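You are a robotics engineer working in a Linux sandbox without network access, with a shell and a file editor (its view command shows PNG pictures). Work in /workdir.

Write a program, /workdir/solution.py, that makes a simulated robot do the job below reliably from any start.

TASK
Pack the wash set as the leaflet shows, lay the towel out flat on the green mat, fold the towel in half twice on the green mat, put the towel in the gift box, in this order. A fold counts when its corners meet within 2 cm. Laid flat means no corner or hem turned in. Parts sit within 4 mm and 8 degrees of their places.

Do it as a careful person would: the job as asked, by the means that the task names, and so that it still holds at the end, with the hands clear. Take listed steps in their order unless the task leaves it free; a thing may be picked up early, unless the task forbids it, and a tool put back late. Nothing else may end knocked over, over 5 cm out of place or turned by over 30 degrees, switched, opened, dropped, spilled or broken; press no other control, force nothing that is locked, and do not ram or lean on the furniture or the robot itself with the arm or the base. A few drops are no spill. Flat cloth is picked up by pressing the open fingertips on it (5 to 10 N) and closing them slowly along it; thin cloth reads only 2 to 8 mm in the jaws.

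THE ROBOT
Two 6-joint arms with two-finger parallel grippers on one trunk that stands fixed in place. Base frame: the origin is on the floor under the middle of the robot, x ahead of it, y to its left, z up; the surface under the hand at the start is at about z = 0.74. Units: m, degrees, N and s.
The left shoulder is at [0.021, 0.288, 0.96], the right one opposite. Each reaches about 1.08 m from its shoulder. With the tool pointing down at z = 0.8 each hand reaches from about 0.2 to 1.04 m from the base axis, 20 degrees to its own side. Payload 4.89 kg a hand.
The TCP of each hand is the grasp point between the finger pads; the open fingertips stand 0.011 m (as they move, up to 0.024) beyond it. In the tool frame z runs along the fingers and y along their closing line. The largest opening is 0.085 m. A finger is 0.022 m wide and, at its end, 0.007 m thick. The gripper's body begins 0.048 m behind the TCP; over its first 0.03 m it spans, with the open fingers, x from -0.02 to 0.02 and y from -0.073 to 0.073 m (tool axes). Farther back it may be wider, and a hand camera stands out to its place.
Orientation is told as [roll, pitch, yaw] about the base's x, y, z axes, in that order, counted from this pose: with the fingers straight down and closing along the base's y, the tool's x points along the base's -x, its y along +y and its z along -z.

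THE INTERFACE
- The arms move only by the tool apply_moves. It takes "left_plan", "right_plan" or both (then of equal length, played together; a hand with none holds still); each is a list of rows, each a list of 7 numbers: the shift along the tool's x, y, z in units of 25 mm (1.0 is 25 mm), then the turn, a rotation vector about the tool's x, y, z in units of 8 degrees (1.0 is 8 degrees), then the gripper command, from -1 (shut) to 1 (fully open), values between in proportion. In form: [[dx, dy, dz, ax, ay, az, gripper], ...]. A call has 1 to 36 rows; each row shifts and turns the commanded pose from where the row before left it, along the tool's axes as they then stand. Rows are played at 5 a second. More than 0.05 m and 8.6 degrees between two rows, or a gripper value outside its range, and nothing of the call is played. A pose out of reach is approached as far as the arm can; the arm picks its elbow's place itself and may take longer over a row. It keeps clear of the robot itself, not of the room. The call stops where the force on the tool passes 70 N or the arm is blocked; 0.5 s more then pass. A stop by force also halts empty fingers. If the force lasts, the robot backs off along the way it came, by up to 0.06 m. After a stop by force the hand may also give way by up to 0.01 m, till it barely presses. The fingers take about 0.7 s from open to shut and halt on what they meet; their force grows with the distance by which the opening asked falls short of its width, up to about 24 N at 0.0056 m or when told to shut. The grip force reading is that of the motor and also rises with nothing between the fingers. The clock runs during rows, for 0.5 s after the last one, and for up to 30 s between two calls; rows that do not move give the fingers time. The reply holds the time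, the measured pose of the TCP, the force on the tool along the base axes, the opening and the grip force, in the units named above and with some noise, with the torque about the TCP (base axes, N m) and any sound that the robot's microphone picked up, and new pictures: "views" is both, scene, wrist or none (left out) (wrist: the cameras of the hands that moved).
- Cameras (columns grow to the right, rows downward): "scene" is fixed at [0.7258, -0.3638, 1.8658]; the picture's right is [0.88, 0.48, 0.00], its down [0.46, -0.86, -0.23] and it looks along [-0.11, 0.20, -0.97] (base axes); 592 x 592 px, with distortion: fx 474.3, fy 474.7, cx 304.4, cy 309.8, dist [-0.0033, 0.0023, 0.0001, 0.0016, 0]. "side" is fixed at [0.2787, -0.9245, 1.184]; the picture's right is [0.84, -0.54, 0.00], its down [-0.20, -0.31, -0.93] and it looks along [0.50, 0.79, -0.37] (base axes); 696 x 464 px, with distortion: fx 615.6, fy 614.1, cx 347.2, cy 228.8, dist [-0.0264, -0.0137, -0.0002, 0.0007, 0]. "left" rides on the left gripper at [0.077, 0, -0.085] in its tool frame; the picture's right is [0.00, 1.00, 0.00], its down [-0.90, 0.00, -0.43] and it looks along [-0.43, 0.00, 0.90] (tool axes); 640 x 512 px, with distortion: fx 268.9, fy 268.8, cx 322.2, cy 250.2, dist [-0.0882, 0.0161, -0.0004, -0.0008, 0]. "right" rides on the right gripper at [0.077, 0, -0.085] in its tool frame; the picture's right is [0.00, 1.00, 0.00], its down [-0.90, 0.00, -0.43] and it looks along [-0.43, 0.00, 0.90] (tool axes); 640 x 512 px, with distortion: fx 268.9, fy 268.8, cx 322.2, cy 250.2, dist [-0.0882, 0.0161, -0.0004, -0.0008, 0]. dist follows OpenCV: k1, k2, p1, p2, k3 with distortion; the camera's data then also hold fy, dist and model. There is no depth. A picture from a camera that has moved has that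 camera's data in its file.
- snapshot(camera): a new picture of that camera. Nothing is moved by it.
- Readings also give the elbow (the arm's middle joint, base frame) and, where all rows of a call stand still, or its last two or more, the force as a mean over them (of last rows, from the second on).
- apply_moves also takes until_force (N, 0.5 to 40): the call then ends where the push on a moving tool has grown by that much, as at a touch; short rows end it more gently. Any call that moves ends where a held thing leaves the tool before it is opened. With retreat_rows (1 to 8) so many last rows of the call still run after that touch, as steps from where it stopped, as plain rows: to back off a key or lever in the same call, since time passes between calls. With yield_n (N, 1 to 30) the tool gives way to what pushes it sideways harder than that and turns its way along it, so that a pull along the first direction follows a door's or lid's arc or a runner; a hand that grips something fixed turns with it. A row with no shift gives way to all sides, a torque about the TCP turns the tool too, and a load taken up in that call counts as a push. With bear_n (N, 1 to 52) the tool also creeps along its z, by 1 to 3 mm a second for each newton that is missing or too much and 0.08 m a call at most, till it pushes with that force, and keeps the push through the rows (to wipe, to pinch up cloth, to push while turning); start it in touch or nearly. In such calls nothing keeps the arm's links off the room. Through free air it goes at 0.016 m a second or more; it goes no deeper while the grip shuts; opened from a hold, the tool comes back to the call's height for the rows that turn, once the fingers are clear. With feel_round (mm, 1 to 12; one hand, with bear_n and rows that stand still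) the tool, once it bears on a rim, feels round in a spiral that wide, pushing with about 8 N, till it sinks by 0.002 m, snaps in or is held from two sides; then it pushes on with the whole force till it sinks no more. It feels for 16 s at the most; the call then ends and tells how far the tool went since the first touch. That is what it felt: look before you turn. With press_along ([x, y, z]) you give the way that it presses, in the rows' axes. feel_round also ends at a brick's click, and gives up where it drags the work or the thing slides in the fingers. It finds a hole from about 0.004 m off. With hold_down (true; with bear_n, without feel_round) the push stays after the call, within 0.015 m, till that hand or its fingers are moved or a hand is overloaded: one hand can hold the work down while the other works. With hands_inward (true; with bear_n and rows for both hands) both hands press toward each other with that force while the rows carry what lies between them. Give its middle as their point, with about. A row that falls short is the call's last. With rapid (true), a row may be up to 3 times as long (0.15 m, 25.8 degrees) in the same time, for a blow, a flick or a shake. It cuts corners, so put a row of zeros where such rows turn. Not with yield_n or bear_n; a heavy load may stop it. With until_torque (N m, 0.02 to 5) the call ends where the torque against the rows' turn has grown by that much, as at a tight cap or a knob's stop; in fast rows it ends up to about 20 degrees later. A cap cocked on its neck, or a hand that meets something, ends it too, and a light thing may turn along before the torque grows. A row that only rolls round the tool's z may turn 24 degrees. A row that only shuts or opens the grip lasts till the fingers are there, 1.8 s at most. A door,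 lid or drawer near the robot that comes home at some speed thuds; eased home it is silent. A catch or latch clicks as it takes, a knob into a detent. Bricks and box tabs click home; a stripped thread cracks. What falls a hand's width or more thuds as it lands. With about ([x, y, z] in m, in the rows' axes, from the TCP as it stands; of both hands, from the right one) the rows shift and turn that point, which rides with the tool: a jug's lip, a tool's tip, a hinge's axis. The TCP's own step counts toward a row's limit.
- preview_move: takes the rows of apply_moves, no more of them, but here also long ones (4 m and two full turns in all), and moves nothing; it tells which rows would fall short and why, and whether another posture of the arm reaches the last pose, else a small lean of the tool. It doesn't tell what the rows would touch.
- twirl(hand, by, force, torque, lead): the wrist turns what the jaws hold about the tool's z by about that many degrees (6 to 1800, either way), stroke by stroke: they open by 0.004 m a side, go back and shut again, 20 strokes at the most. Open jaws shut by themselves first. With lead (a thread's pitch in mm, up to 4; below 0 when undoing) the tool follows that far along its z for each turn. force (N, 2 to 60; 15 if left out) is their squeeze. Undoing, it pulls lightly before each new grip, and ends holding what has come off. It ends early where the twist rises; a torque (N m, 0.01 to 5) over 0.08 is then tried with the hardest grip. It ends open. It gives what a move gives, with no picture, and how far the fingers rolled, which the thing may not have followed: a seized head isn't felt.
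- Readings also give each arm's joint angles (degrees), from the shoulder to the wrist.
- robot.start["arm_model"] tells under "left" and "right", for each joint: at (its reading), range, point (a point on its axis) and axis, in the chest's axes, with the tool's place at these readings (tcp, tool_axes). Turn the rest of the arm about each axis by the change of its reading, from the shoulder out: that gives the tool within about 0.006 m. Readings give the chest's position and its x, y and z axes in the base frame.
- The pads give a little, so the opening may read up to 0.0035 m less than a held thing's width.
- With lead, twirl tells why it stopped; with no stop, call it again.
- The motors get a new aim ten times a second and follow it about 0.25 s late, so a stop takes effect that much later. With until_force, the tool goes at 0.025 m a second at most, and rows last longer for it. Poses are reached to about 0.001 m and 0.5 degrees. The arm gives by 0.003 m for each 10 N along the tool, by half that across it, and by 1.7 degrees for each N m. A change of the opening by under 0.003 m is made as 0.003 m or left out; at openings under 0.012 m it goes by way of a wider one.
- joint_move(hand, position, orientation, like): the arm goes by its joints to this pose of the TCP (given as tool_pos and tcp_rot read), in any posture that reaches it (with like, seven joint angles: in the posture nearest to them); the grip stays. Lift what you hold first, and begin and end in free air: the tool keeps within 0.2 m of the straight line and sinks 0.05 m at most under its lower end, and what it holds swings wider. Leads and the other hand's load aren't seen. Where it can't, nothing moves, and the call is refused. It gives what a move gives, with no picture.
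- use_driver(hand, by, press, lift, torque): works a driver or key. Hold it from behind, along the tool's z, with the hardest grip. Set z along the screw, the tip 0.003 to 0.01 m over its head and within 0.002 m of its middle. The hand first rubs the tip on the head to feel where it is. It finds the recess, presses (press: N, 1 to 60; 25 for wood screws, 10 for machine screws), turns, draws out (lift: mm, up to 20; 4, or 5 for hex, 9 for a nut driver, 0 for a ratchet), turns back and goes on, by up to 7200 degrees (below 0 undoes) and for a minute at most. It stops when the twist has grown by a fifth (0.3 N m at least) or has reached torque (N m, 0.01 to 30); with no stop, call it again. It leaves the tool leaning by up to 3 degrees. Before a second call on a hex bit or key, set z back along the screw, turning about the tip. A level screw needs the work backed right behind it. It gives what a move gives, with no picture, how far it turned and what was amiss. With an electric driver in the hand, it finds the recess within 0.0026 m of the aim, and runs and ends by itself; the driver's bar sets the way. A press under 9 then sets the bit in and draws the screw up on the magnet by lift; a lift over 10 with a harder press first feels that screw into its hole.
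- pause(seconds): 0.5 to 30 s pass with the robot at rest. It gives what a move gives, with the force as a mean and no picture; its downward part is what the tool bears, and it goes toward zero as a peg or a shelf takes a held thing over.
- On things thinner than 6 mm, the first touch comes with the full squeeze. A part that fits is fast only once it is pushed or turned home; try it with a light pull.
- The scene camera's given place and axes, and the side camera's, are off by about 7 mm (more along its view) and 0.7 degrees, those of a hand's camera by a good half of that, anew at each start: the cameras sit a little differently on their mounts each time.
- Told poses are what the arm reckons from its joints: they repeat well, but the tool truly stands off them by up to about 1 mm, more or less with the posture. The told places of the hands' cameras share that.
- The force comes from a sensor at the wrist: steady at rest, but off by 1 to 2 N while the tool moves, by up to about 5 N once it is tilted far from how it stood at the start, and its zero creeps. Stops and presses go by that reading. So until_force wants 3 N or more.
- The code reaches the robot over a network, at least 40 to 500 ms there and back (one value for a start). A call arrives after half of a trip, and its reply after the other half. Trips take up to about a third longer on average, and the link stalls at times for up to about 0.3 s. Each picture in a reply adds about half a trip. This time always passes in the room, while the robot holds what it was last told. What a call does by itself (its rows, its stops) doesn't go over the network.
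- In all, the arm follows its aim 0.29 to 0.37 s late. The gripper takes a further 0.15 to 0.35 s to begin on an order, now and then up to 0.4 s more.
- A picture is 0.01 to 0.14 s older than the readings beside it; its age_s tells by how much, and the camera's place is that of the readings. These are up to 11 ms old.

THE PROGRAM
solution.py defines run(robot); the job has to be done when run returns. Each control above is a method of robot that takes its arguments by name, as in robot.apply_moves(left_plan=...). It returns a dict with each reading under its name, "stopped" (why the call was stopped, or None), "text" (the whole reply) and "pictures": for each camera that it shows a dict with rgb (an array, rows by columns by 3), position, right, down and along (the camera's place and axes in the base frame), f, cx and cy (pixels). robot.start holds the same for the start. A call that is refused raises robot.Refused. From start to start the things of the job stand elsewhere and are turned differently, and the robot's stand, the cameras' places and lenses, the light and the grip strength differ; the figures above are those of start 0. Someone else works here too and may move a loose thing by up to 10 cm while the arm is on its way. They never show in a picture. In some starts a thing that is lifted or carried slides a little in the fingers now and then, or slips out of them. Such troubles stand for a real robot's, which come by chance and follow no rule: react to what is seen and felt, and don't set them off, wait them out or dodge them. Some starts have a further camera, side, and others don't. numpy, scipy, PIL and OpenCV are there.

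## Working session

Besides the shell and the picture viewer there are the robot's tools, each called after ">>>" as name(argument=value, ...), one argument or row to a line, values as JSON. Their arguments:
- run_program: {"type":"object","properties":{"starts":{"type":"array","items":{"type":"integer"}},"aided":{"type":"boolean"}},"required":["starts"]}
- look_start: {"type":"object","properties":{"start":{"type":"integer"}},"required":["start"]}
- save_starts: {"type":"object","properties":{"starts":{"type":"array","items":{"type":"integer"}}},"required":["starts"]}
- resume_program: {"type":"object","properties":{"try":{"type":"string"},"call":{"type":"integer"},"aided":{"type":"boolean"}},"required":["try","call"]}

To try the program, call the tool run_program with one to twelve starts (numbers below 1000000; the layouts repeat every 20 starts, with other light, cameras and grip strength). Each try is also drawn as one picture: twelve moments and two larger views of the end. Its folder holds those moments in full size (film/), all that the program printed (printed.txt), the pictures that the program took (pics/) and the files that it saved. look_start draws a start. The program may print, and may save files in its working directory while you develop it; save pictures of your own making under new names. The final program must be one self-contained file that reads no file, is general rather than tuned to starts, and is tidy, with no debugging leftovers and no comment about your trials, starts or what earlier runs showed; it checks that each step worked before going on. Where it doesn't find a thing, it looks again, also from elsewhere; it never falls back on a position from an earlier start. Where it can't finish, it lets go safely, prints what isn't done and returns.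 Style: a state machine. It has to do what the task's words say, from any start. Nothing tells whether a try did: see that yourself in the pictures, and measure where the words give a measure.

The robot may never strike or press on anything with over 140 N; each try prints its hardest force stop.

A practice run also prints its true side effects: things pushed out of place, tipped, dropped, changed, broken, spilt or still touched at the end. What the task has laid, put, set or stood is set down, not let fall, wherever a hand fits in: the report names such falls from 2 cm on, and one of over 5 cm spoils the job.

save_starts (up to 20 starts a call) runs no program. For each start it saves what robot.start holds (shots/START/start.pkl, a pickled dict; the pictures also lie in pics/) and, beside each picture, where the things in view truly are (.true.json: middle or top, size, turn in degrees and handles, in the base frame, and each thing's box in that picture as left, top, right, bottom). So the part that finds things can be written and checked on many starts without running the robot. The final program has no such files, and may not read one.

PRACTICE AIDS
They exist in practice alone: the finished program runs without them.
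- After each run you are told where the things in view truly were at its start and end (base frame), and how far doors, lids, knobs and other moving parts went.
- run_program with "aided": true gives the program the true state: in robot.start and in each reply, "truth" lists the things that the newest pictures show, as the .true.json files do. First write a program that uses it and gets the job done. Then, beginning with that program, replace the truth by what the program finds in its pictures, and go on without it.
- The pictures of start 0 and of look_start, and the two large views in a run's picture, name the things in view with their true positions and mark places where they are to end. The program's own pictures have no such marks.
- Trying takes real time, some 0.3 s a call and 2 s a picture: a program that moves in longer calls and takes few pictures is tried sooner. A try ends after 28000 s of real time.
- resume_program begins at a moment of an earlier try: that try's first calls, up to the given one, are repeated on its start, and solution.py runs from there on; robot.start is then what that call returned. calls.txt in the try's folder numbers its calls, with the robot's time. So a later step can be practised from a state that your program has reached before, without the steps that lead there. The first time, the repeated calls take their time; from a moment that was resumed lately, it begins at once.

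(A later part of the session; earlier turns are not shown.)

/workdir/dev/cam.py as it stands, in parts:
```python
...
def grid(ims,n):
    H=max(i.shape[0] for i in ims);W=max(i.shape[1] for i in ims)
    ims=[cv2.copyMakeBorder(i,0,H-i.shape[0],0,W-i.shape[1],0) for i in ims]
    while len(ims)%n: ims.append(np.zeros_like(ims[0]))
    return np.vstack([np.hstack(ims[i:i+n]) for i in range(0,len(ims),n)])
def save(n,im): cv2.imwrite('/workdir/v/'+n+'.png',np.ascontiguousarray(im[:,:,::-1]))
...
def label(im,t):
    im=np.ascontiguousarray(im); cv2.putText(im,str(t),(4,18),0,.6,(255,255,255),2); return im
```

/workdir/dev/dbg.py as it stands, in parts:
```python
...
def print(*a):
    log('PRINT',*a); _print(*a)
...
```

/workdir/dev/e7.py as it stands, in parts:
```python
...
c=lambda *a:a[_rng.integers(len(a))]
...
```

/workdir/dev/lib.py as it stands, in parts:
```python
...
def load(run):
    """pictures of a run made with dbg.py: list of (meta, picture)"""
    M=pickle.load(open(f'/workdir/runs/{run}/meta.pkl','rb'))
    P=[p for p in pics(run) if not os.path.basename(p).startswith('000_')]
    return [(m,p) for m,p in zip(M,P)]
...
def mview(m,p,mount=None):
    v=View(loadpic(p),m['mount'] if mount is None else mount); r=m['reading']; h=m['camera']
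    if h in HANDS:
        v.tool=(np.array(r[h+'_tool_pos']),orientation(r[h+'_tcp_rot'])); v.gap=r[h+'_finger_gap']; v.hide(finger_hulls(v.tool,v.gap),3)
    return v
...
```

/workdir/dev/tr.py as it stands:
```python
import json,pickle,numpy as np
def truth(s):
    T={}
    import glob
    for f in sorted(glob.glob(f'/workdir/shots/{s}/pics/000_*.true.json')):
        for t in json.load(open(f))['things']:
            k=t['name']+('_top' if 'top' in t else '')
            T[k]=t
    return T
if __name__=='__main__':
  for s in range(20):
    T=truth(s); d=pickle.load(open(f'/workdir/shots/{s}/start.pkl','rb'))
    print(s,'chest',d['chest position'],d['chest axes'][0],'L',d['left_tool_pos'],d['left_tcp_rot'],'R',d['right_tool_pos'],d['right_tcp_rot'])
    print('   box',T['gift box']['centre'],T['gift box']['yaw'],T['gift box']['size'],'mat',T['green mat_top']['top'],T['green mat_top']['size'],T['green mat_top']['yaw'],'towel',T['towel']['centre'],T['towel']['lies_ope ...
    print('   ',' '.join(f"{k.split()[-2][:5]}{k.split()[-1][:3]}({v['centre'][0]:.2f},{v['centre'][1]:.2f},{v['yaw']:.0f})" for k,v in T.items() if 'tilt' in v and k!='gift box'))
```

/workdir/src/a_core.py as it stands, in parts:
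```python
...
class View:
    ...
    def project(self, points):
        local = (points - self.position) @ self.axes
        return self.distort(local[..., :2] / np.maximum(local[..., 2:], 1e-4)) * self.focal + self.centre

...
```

View /workdir/v/a.png

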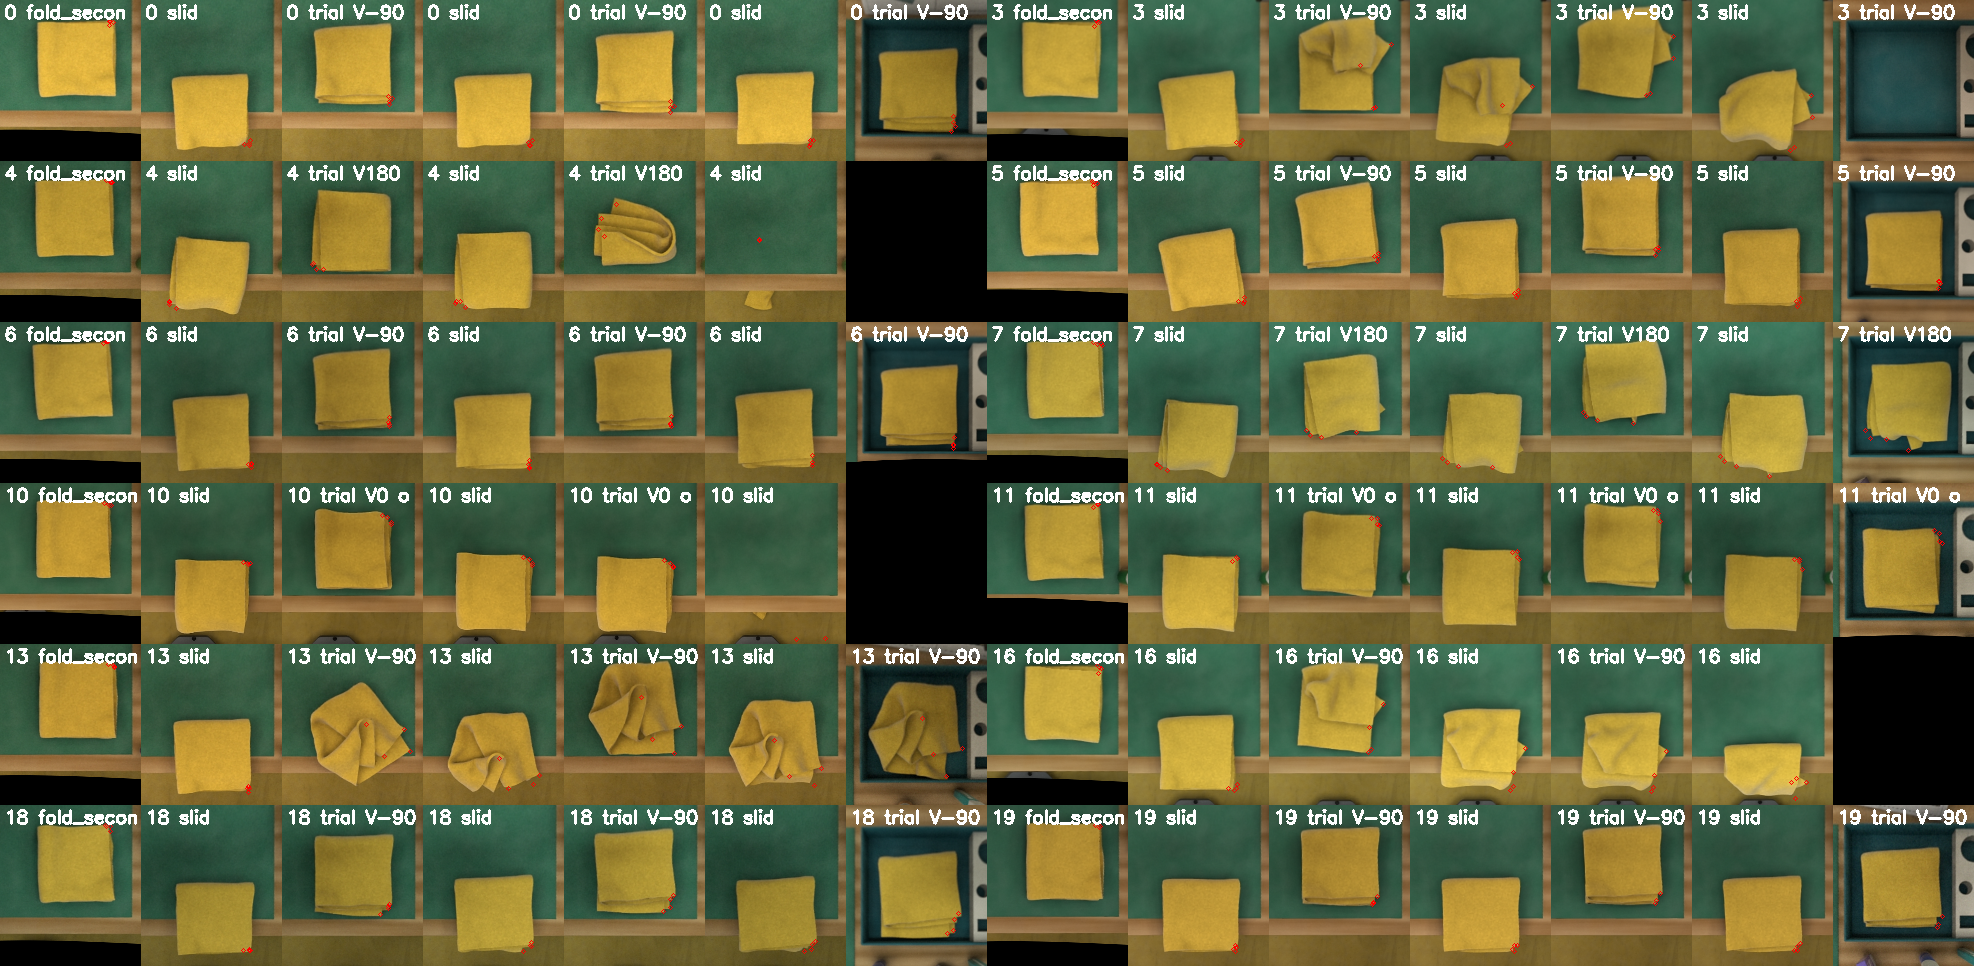

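```bash
cd /workdir; grep -h -i -e "short" -e "reach" runs/016_start{3,10,16}/texts.txt | cut -c1-260 | sort | uniq -c | sort -rn | head -5; cat > dev/t26.py <<'EOF'
from lib import *
rows=[]
for s in (5,6,13,18,19,0):
    r=f'{sys.argv[1]}_start{s}'; L=load(r); mat=truth(s%20)['green mat_top']['top']; k=0
    for m,p in L:
        if m['tag'] in('Tslid','Tgrip:under','Tgrip:shut'):
            C=np.array(m['truth']['towel']['own_corners']); C=C[np.argsort(C[:,2])]
            if m['tag']=='Tslid': k+=1; print(s,'over/z',[(round((mat[0]-.22-c[0])*1e3),round((c[2]-.74)*1e3)) for c in C])
            elif k<=2: rows.append(label(np.ascontiguousarray(np.rot90(mview(m,p).rgb[130:450,160:480],-1)),f"{s} {m['tag']}"))
save('a',grid(rows,6))
EOF
cd dev; python3 t26.py 016
```

```text
      4 right hand out of reach, approached as far as the arm can: row 1 (row 1: the arm would meet the robot's body; short by 0.005 m and 0.0 degrees)
      2 right hand out of reach, approached as far as the arm can: row 5 (row 5: the arm would meet the robot's body; short by 0.028 m and 3.0 degrees)
      2 right hand out of reach, approached as far as the arm can: row 4 (row 4: the arm would meet the robot's body; short by 0.006 m and 1.0 degrees)
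      2 right hand out of reach, approached as far as the arm can: row 1 (row 1: the arm would meet the robot's body; short by 0.006 m and 0.0 degrees)
      2 right hand out of reach, approached as far as the arm can: row 1 (row 1: the arm would meet the robot's body; short by 0.004 m and 0.0 degrees)
5 over/z [(13, -2), (23, -1), (20, 8), (19, 17)]
5 over/z [(-2, 3), (12, 5), (6, 13), (4, 21)]
5 over/z [(29, -5), (14, -2), (22, 7), (21, 15)]
6 over/z [(22, -11), (25, -6), (29, -2), (23, 14)]
6 over/z [(23, -7), (31, -5), (29, 3), (17, 16)]
6 over/z [(20, -2), (26, 3), (20, 11), (6, 19)]
13 over/z [(23, -24), (27, -19), (35, -5), (28, 8)]
13 over/z [(19, -37), (2, 11), (28, 24), (-32, 69)]
13 over/z [(22, -20), (-13, 11), (5, 25), (-69, 69)]
18 over/z [(27, -22), (29, -18), (30, -3), (30, 8)]
18 over/z [(32, -9), (22, -3), (20, 8), (14, 15)]
18 over/z [(31, -19), (27, -17), (18, 7), (11, 15)]
19 over/z [(21, -21), (27, -10), (31, -2), (25, 9)]
19 over/z [(20, -19), (28, -14), (31, -1), (20, 11)]
19 over/z [(22, -15), (30, -10), (29, 3), (15, 13)]
0 over/z [(20, -21), (26, -17), (30, -14), (28, 0)]
0 over/z [(30, -23), (20, -21), (30, -10), (24, 6)]
0 over/z [(31, -22), (21, -18), (28, -4), (19, 10)]
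```

View /workdir/v/a.png

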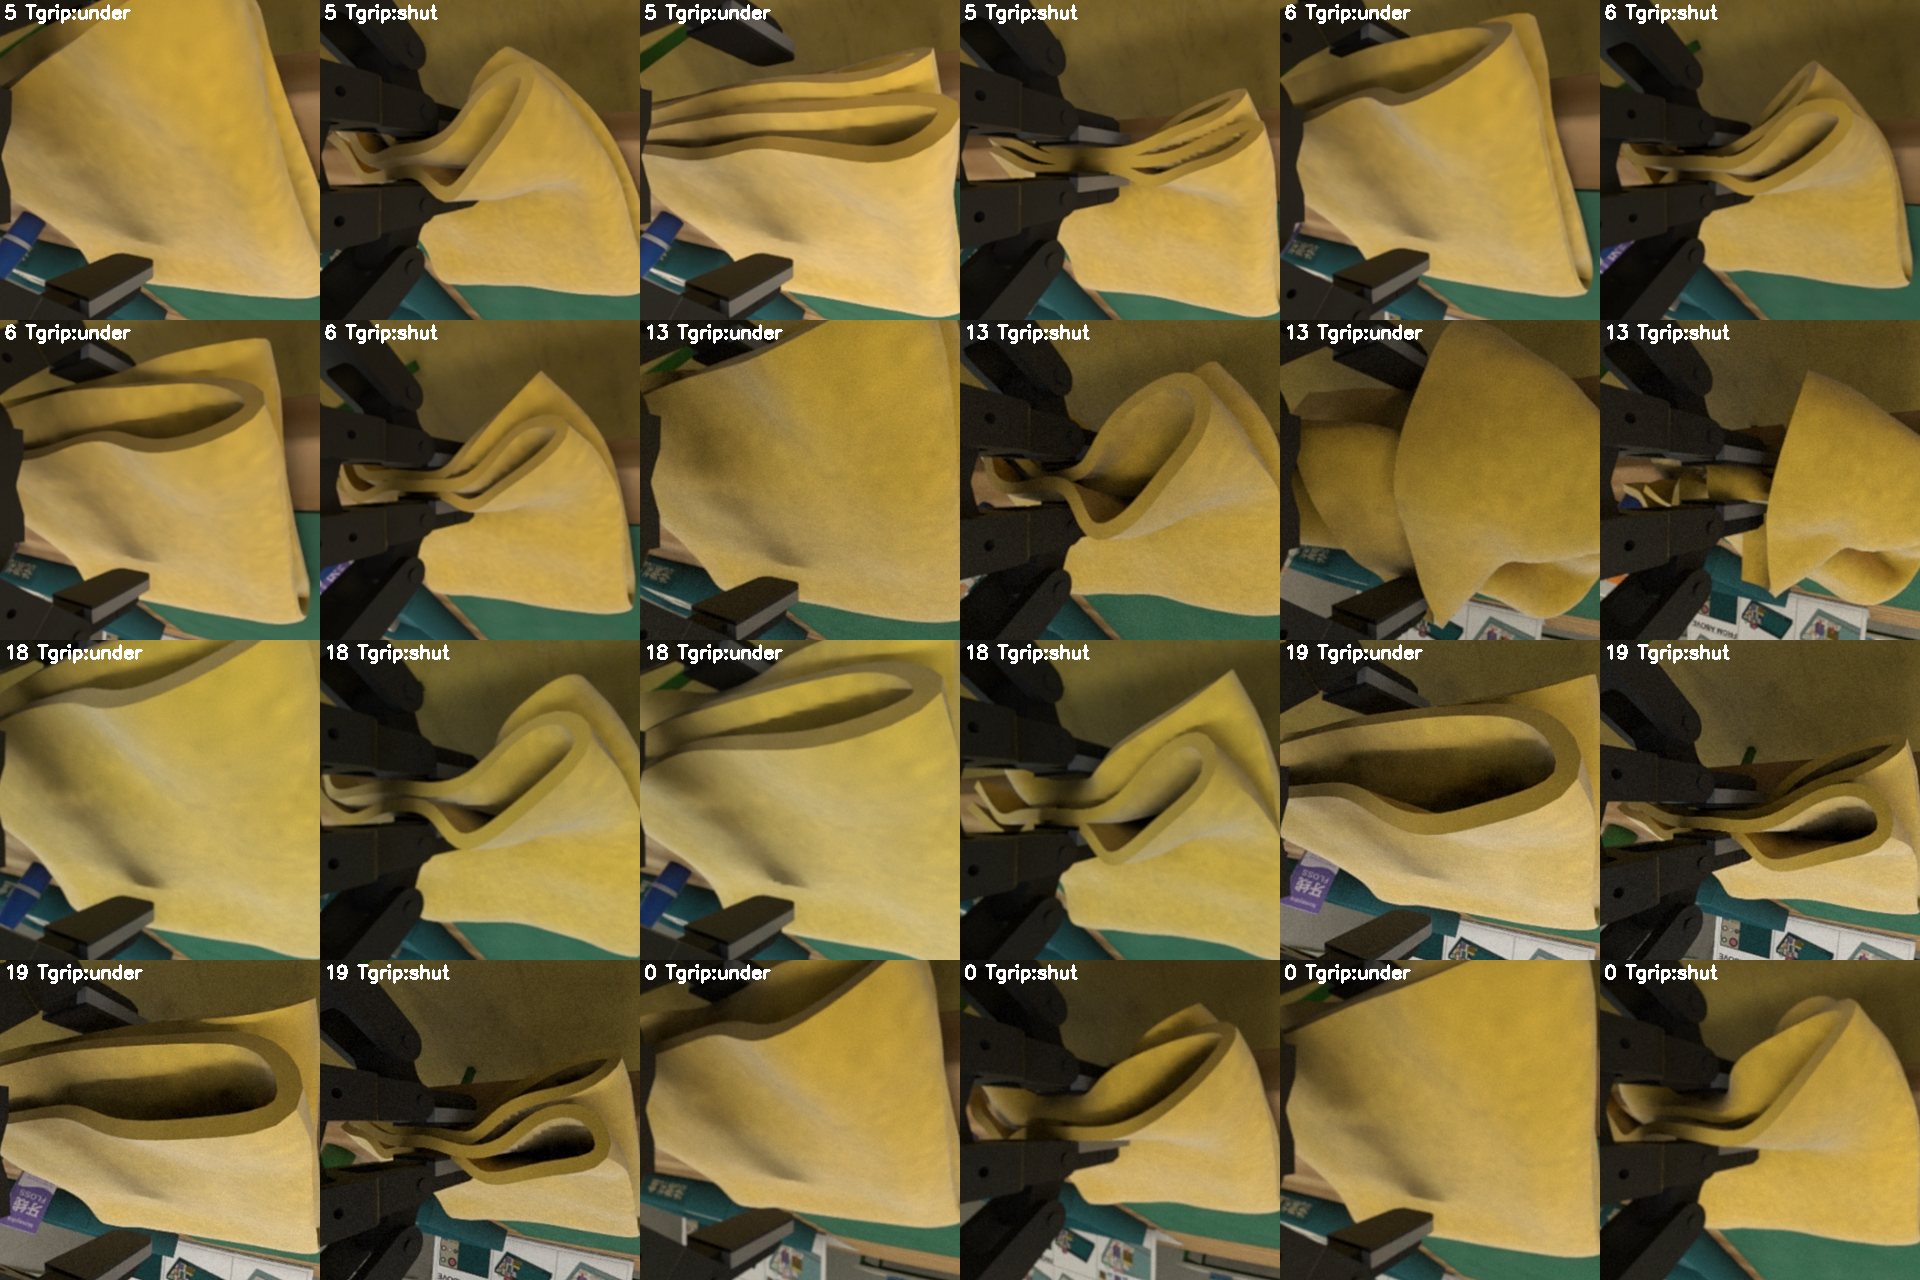

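```bash
cd /workdir; cat > dev/t27.py <<'EOF'
from lib import *
rows=[]
for s,kk in ((13,1),(4,2),(7,1),(5,1),(18,1),(6,1),(5,2),(19,1)):
    r=f'{sys.argv[1]}_start{s}'; L=load(r); k=0
    for m,p in L:
        if m['tag']=='Tslid': k+=1
        if k==kk and m['tag'] in('Tgrip:hang','Tgrip:laid'):
            v=mview(m,p)
            if m['camera']=='scene':
                c=v.project(np.array(m['reading']['right_tool_pos'])).astype(int); im=cv2.resize(v.rgb[max(c[1]-60,0):c[1]+60,c[0]-50:c[0]+70],(320,320))
            else: im=np.ascontiguousarray(np.rot90(cv2.resize(v.rgb[0:450,95:545],(320,320)),1))
            rows.append(label(im,f"{s} {m['tag']} {m['reading']['right_finger_gap']}"))
save('a',grid(rows,6))
EOF
cd dev; python3 t27.py 016
```

```text
(no output)
```

View /workdir/v/a.png

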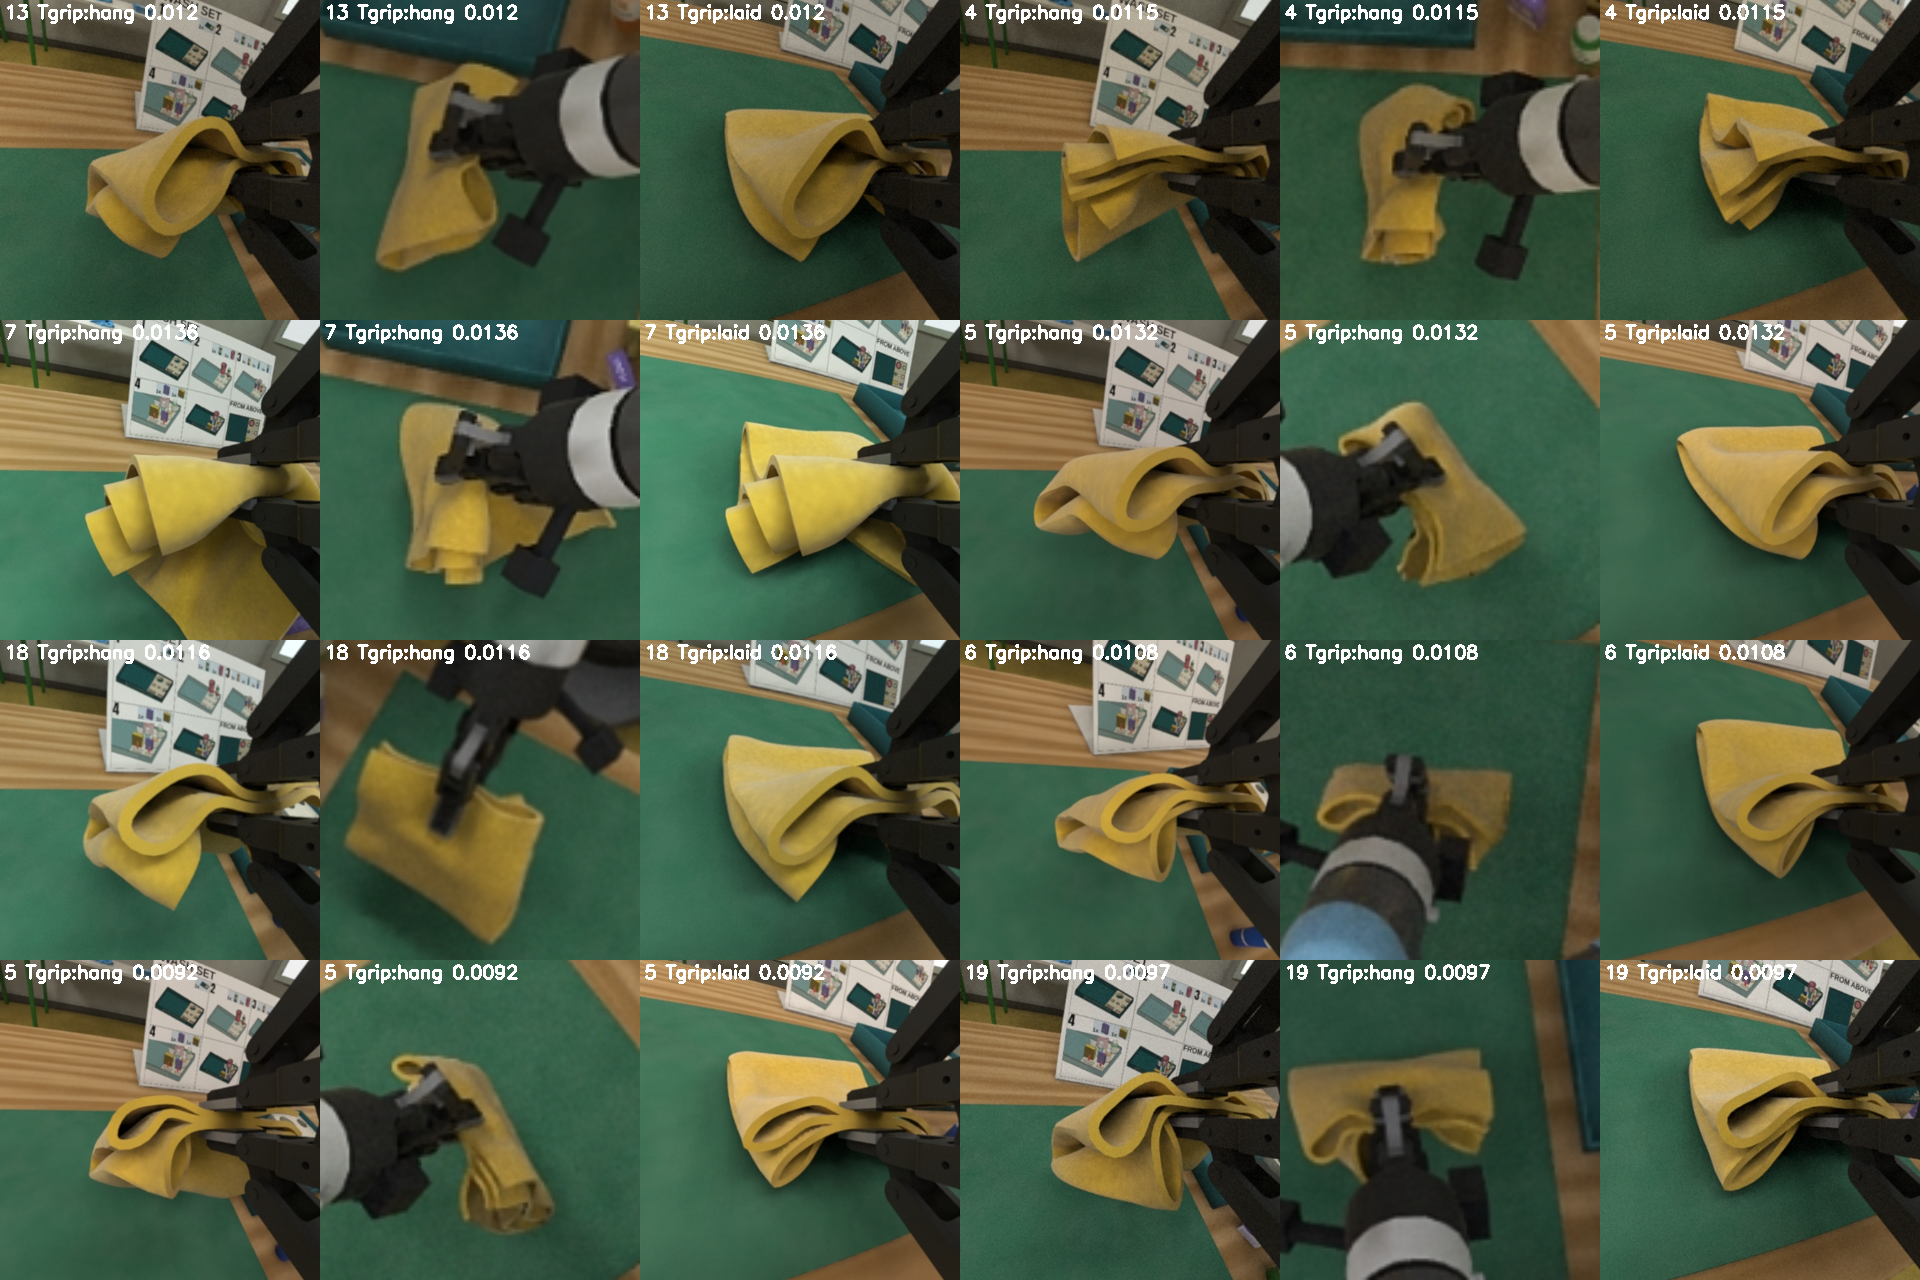

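```bash
cd /workdir; ls src dev runs | head -150; wc -l src/*
```

```text
dev:
base0.py
cam.py
dbg.py
e1.py
e2.py
e3.py
e4.py
e5.py
e6.py
e7.py
full.py
g_towel_014.py
ik.py
lib.py
meas.py
mk.py
mock.py
mont.py
p1.py
p2.py
seq.py
t1.py
t10.py
t11.py
t12.py
t13.py
t14.py
t15.py
t16.py
t17.py
t18.py
t19.py
t2.py
t20.py
t21.py
t22.py
t23.py
t24.py
t25.py
t26.py
t27.py
t3.py
t4.py
t5.py
t6.py
t7.py
t8.py
t9.py
tow.py
tr.py
v1.py
v2.py
v3.py
v4.py
v5.py
w1.py
ws.py
wt.py

runs:
002_start0
003_start0
003_start3
003_start7
003_start8
004_start0
004_start19
004_start3
004_start6
005_start0
005_start1
005_start10
005_start3
005_start6
005_start8
006_start0
006_start1
006_start10
006_start12
006_start13
006_start16
006_start2
006_start4
006_start5
006_start9
007_start0
007_start1
007_start10
007_start2
007_start3
007_start4
007_start6
007_start8
008_start20
008_start22
008_start26
008_start27
008_start30
008_start31
008_start33
008_start38
009_start22
009_start27
009_start33
009_start34
009_start35
009_start37
009_start46
009_start58
010_start46
010_start58
011_start0
011_start1
011_start2
011_start6
012_start10
012_start14
012_start17
012_start3
012_start4
012_start7
012_start8
012_start9
013_start0
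013_start1
013_start11
013_start12
013_start13
013_start16
013_start19
013_start2
013_start5
013_start6
014_start10
014_start14
014_start15
014_start17
014_start18
014_start20
014_start22
014_start3
014_start4
014_start7
014_start8
014_start9
015_start1
015_start12
015_start14
015_start15
  288 src/a_core.py
  132 src/b_marks.py
  135 src/c_items.py
  176 src/d_see.py
  107 src/e_cloth.py
  264 src/f_pack.py
  368 src/g_towel.py
 1470 total
```

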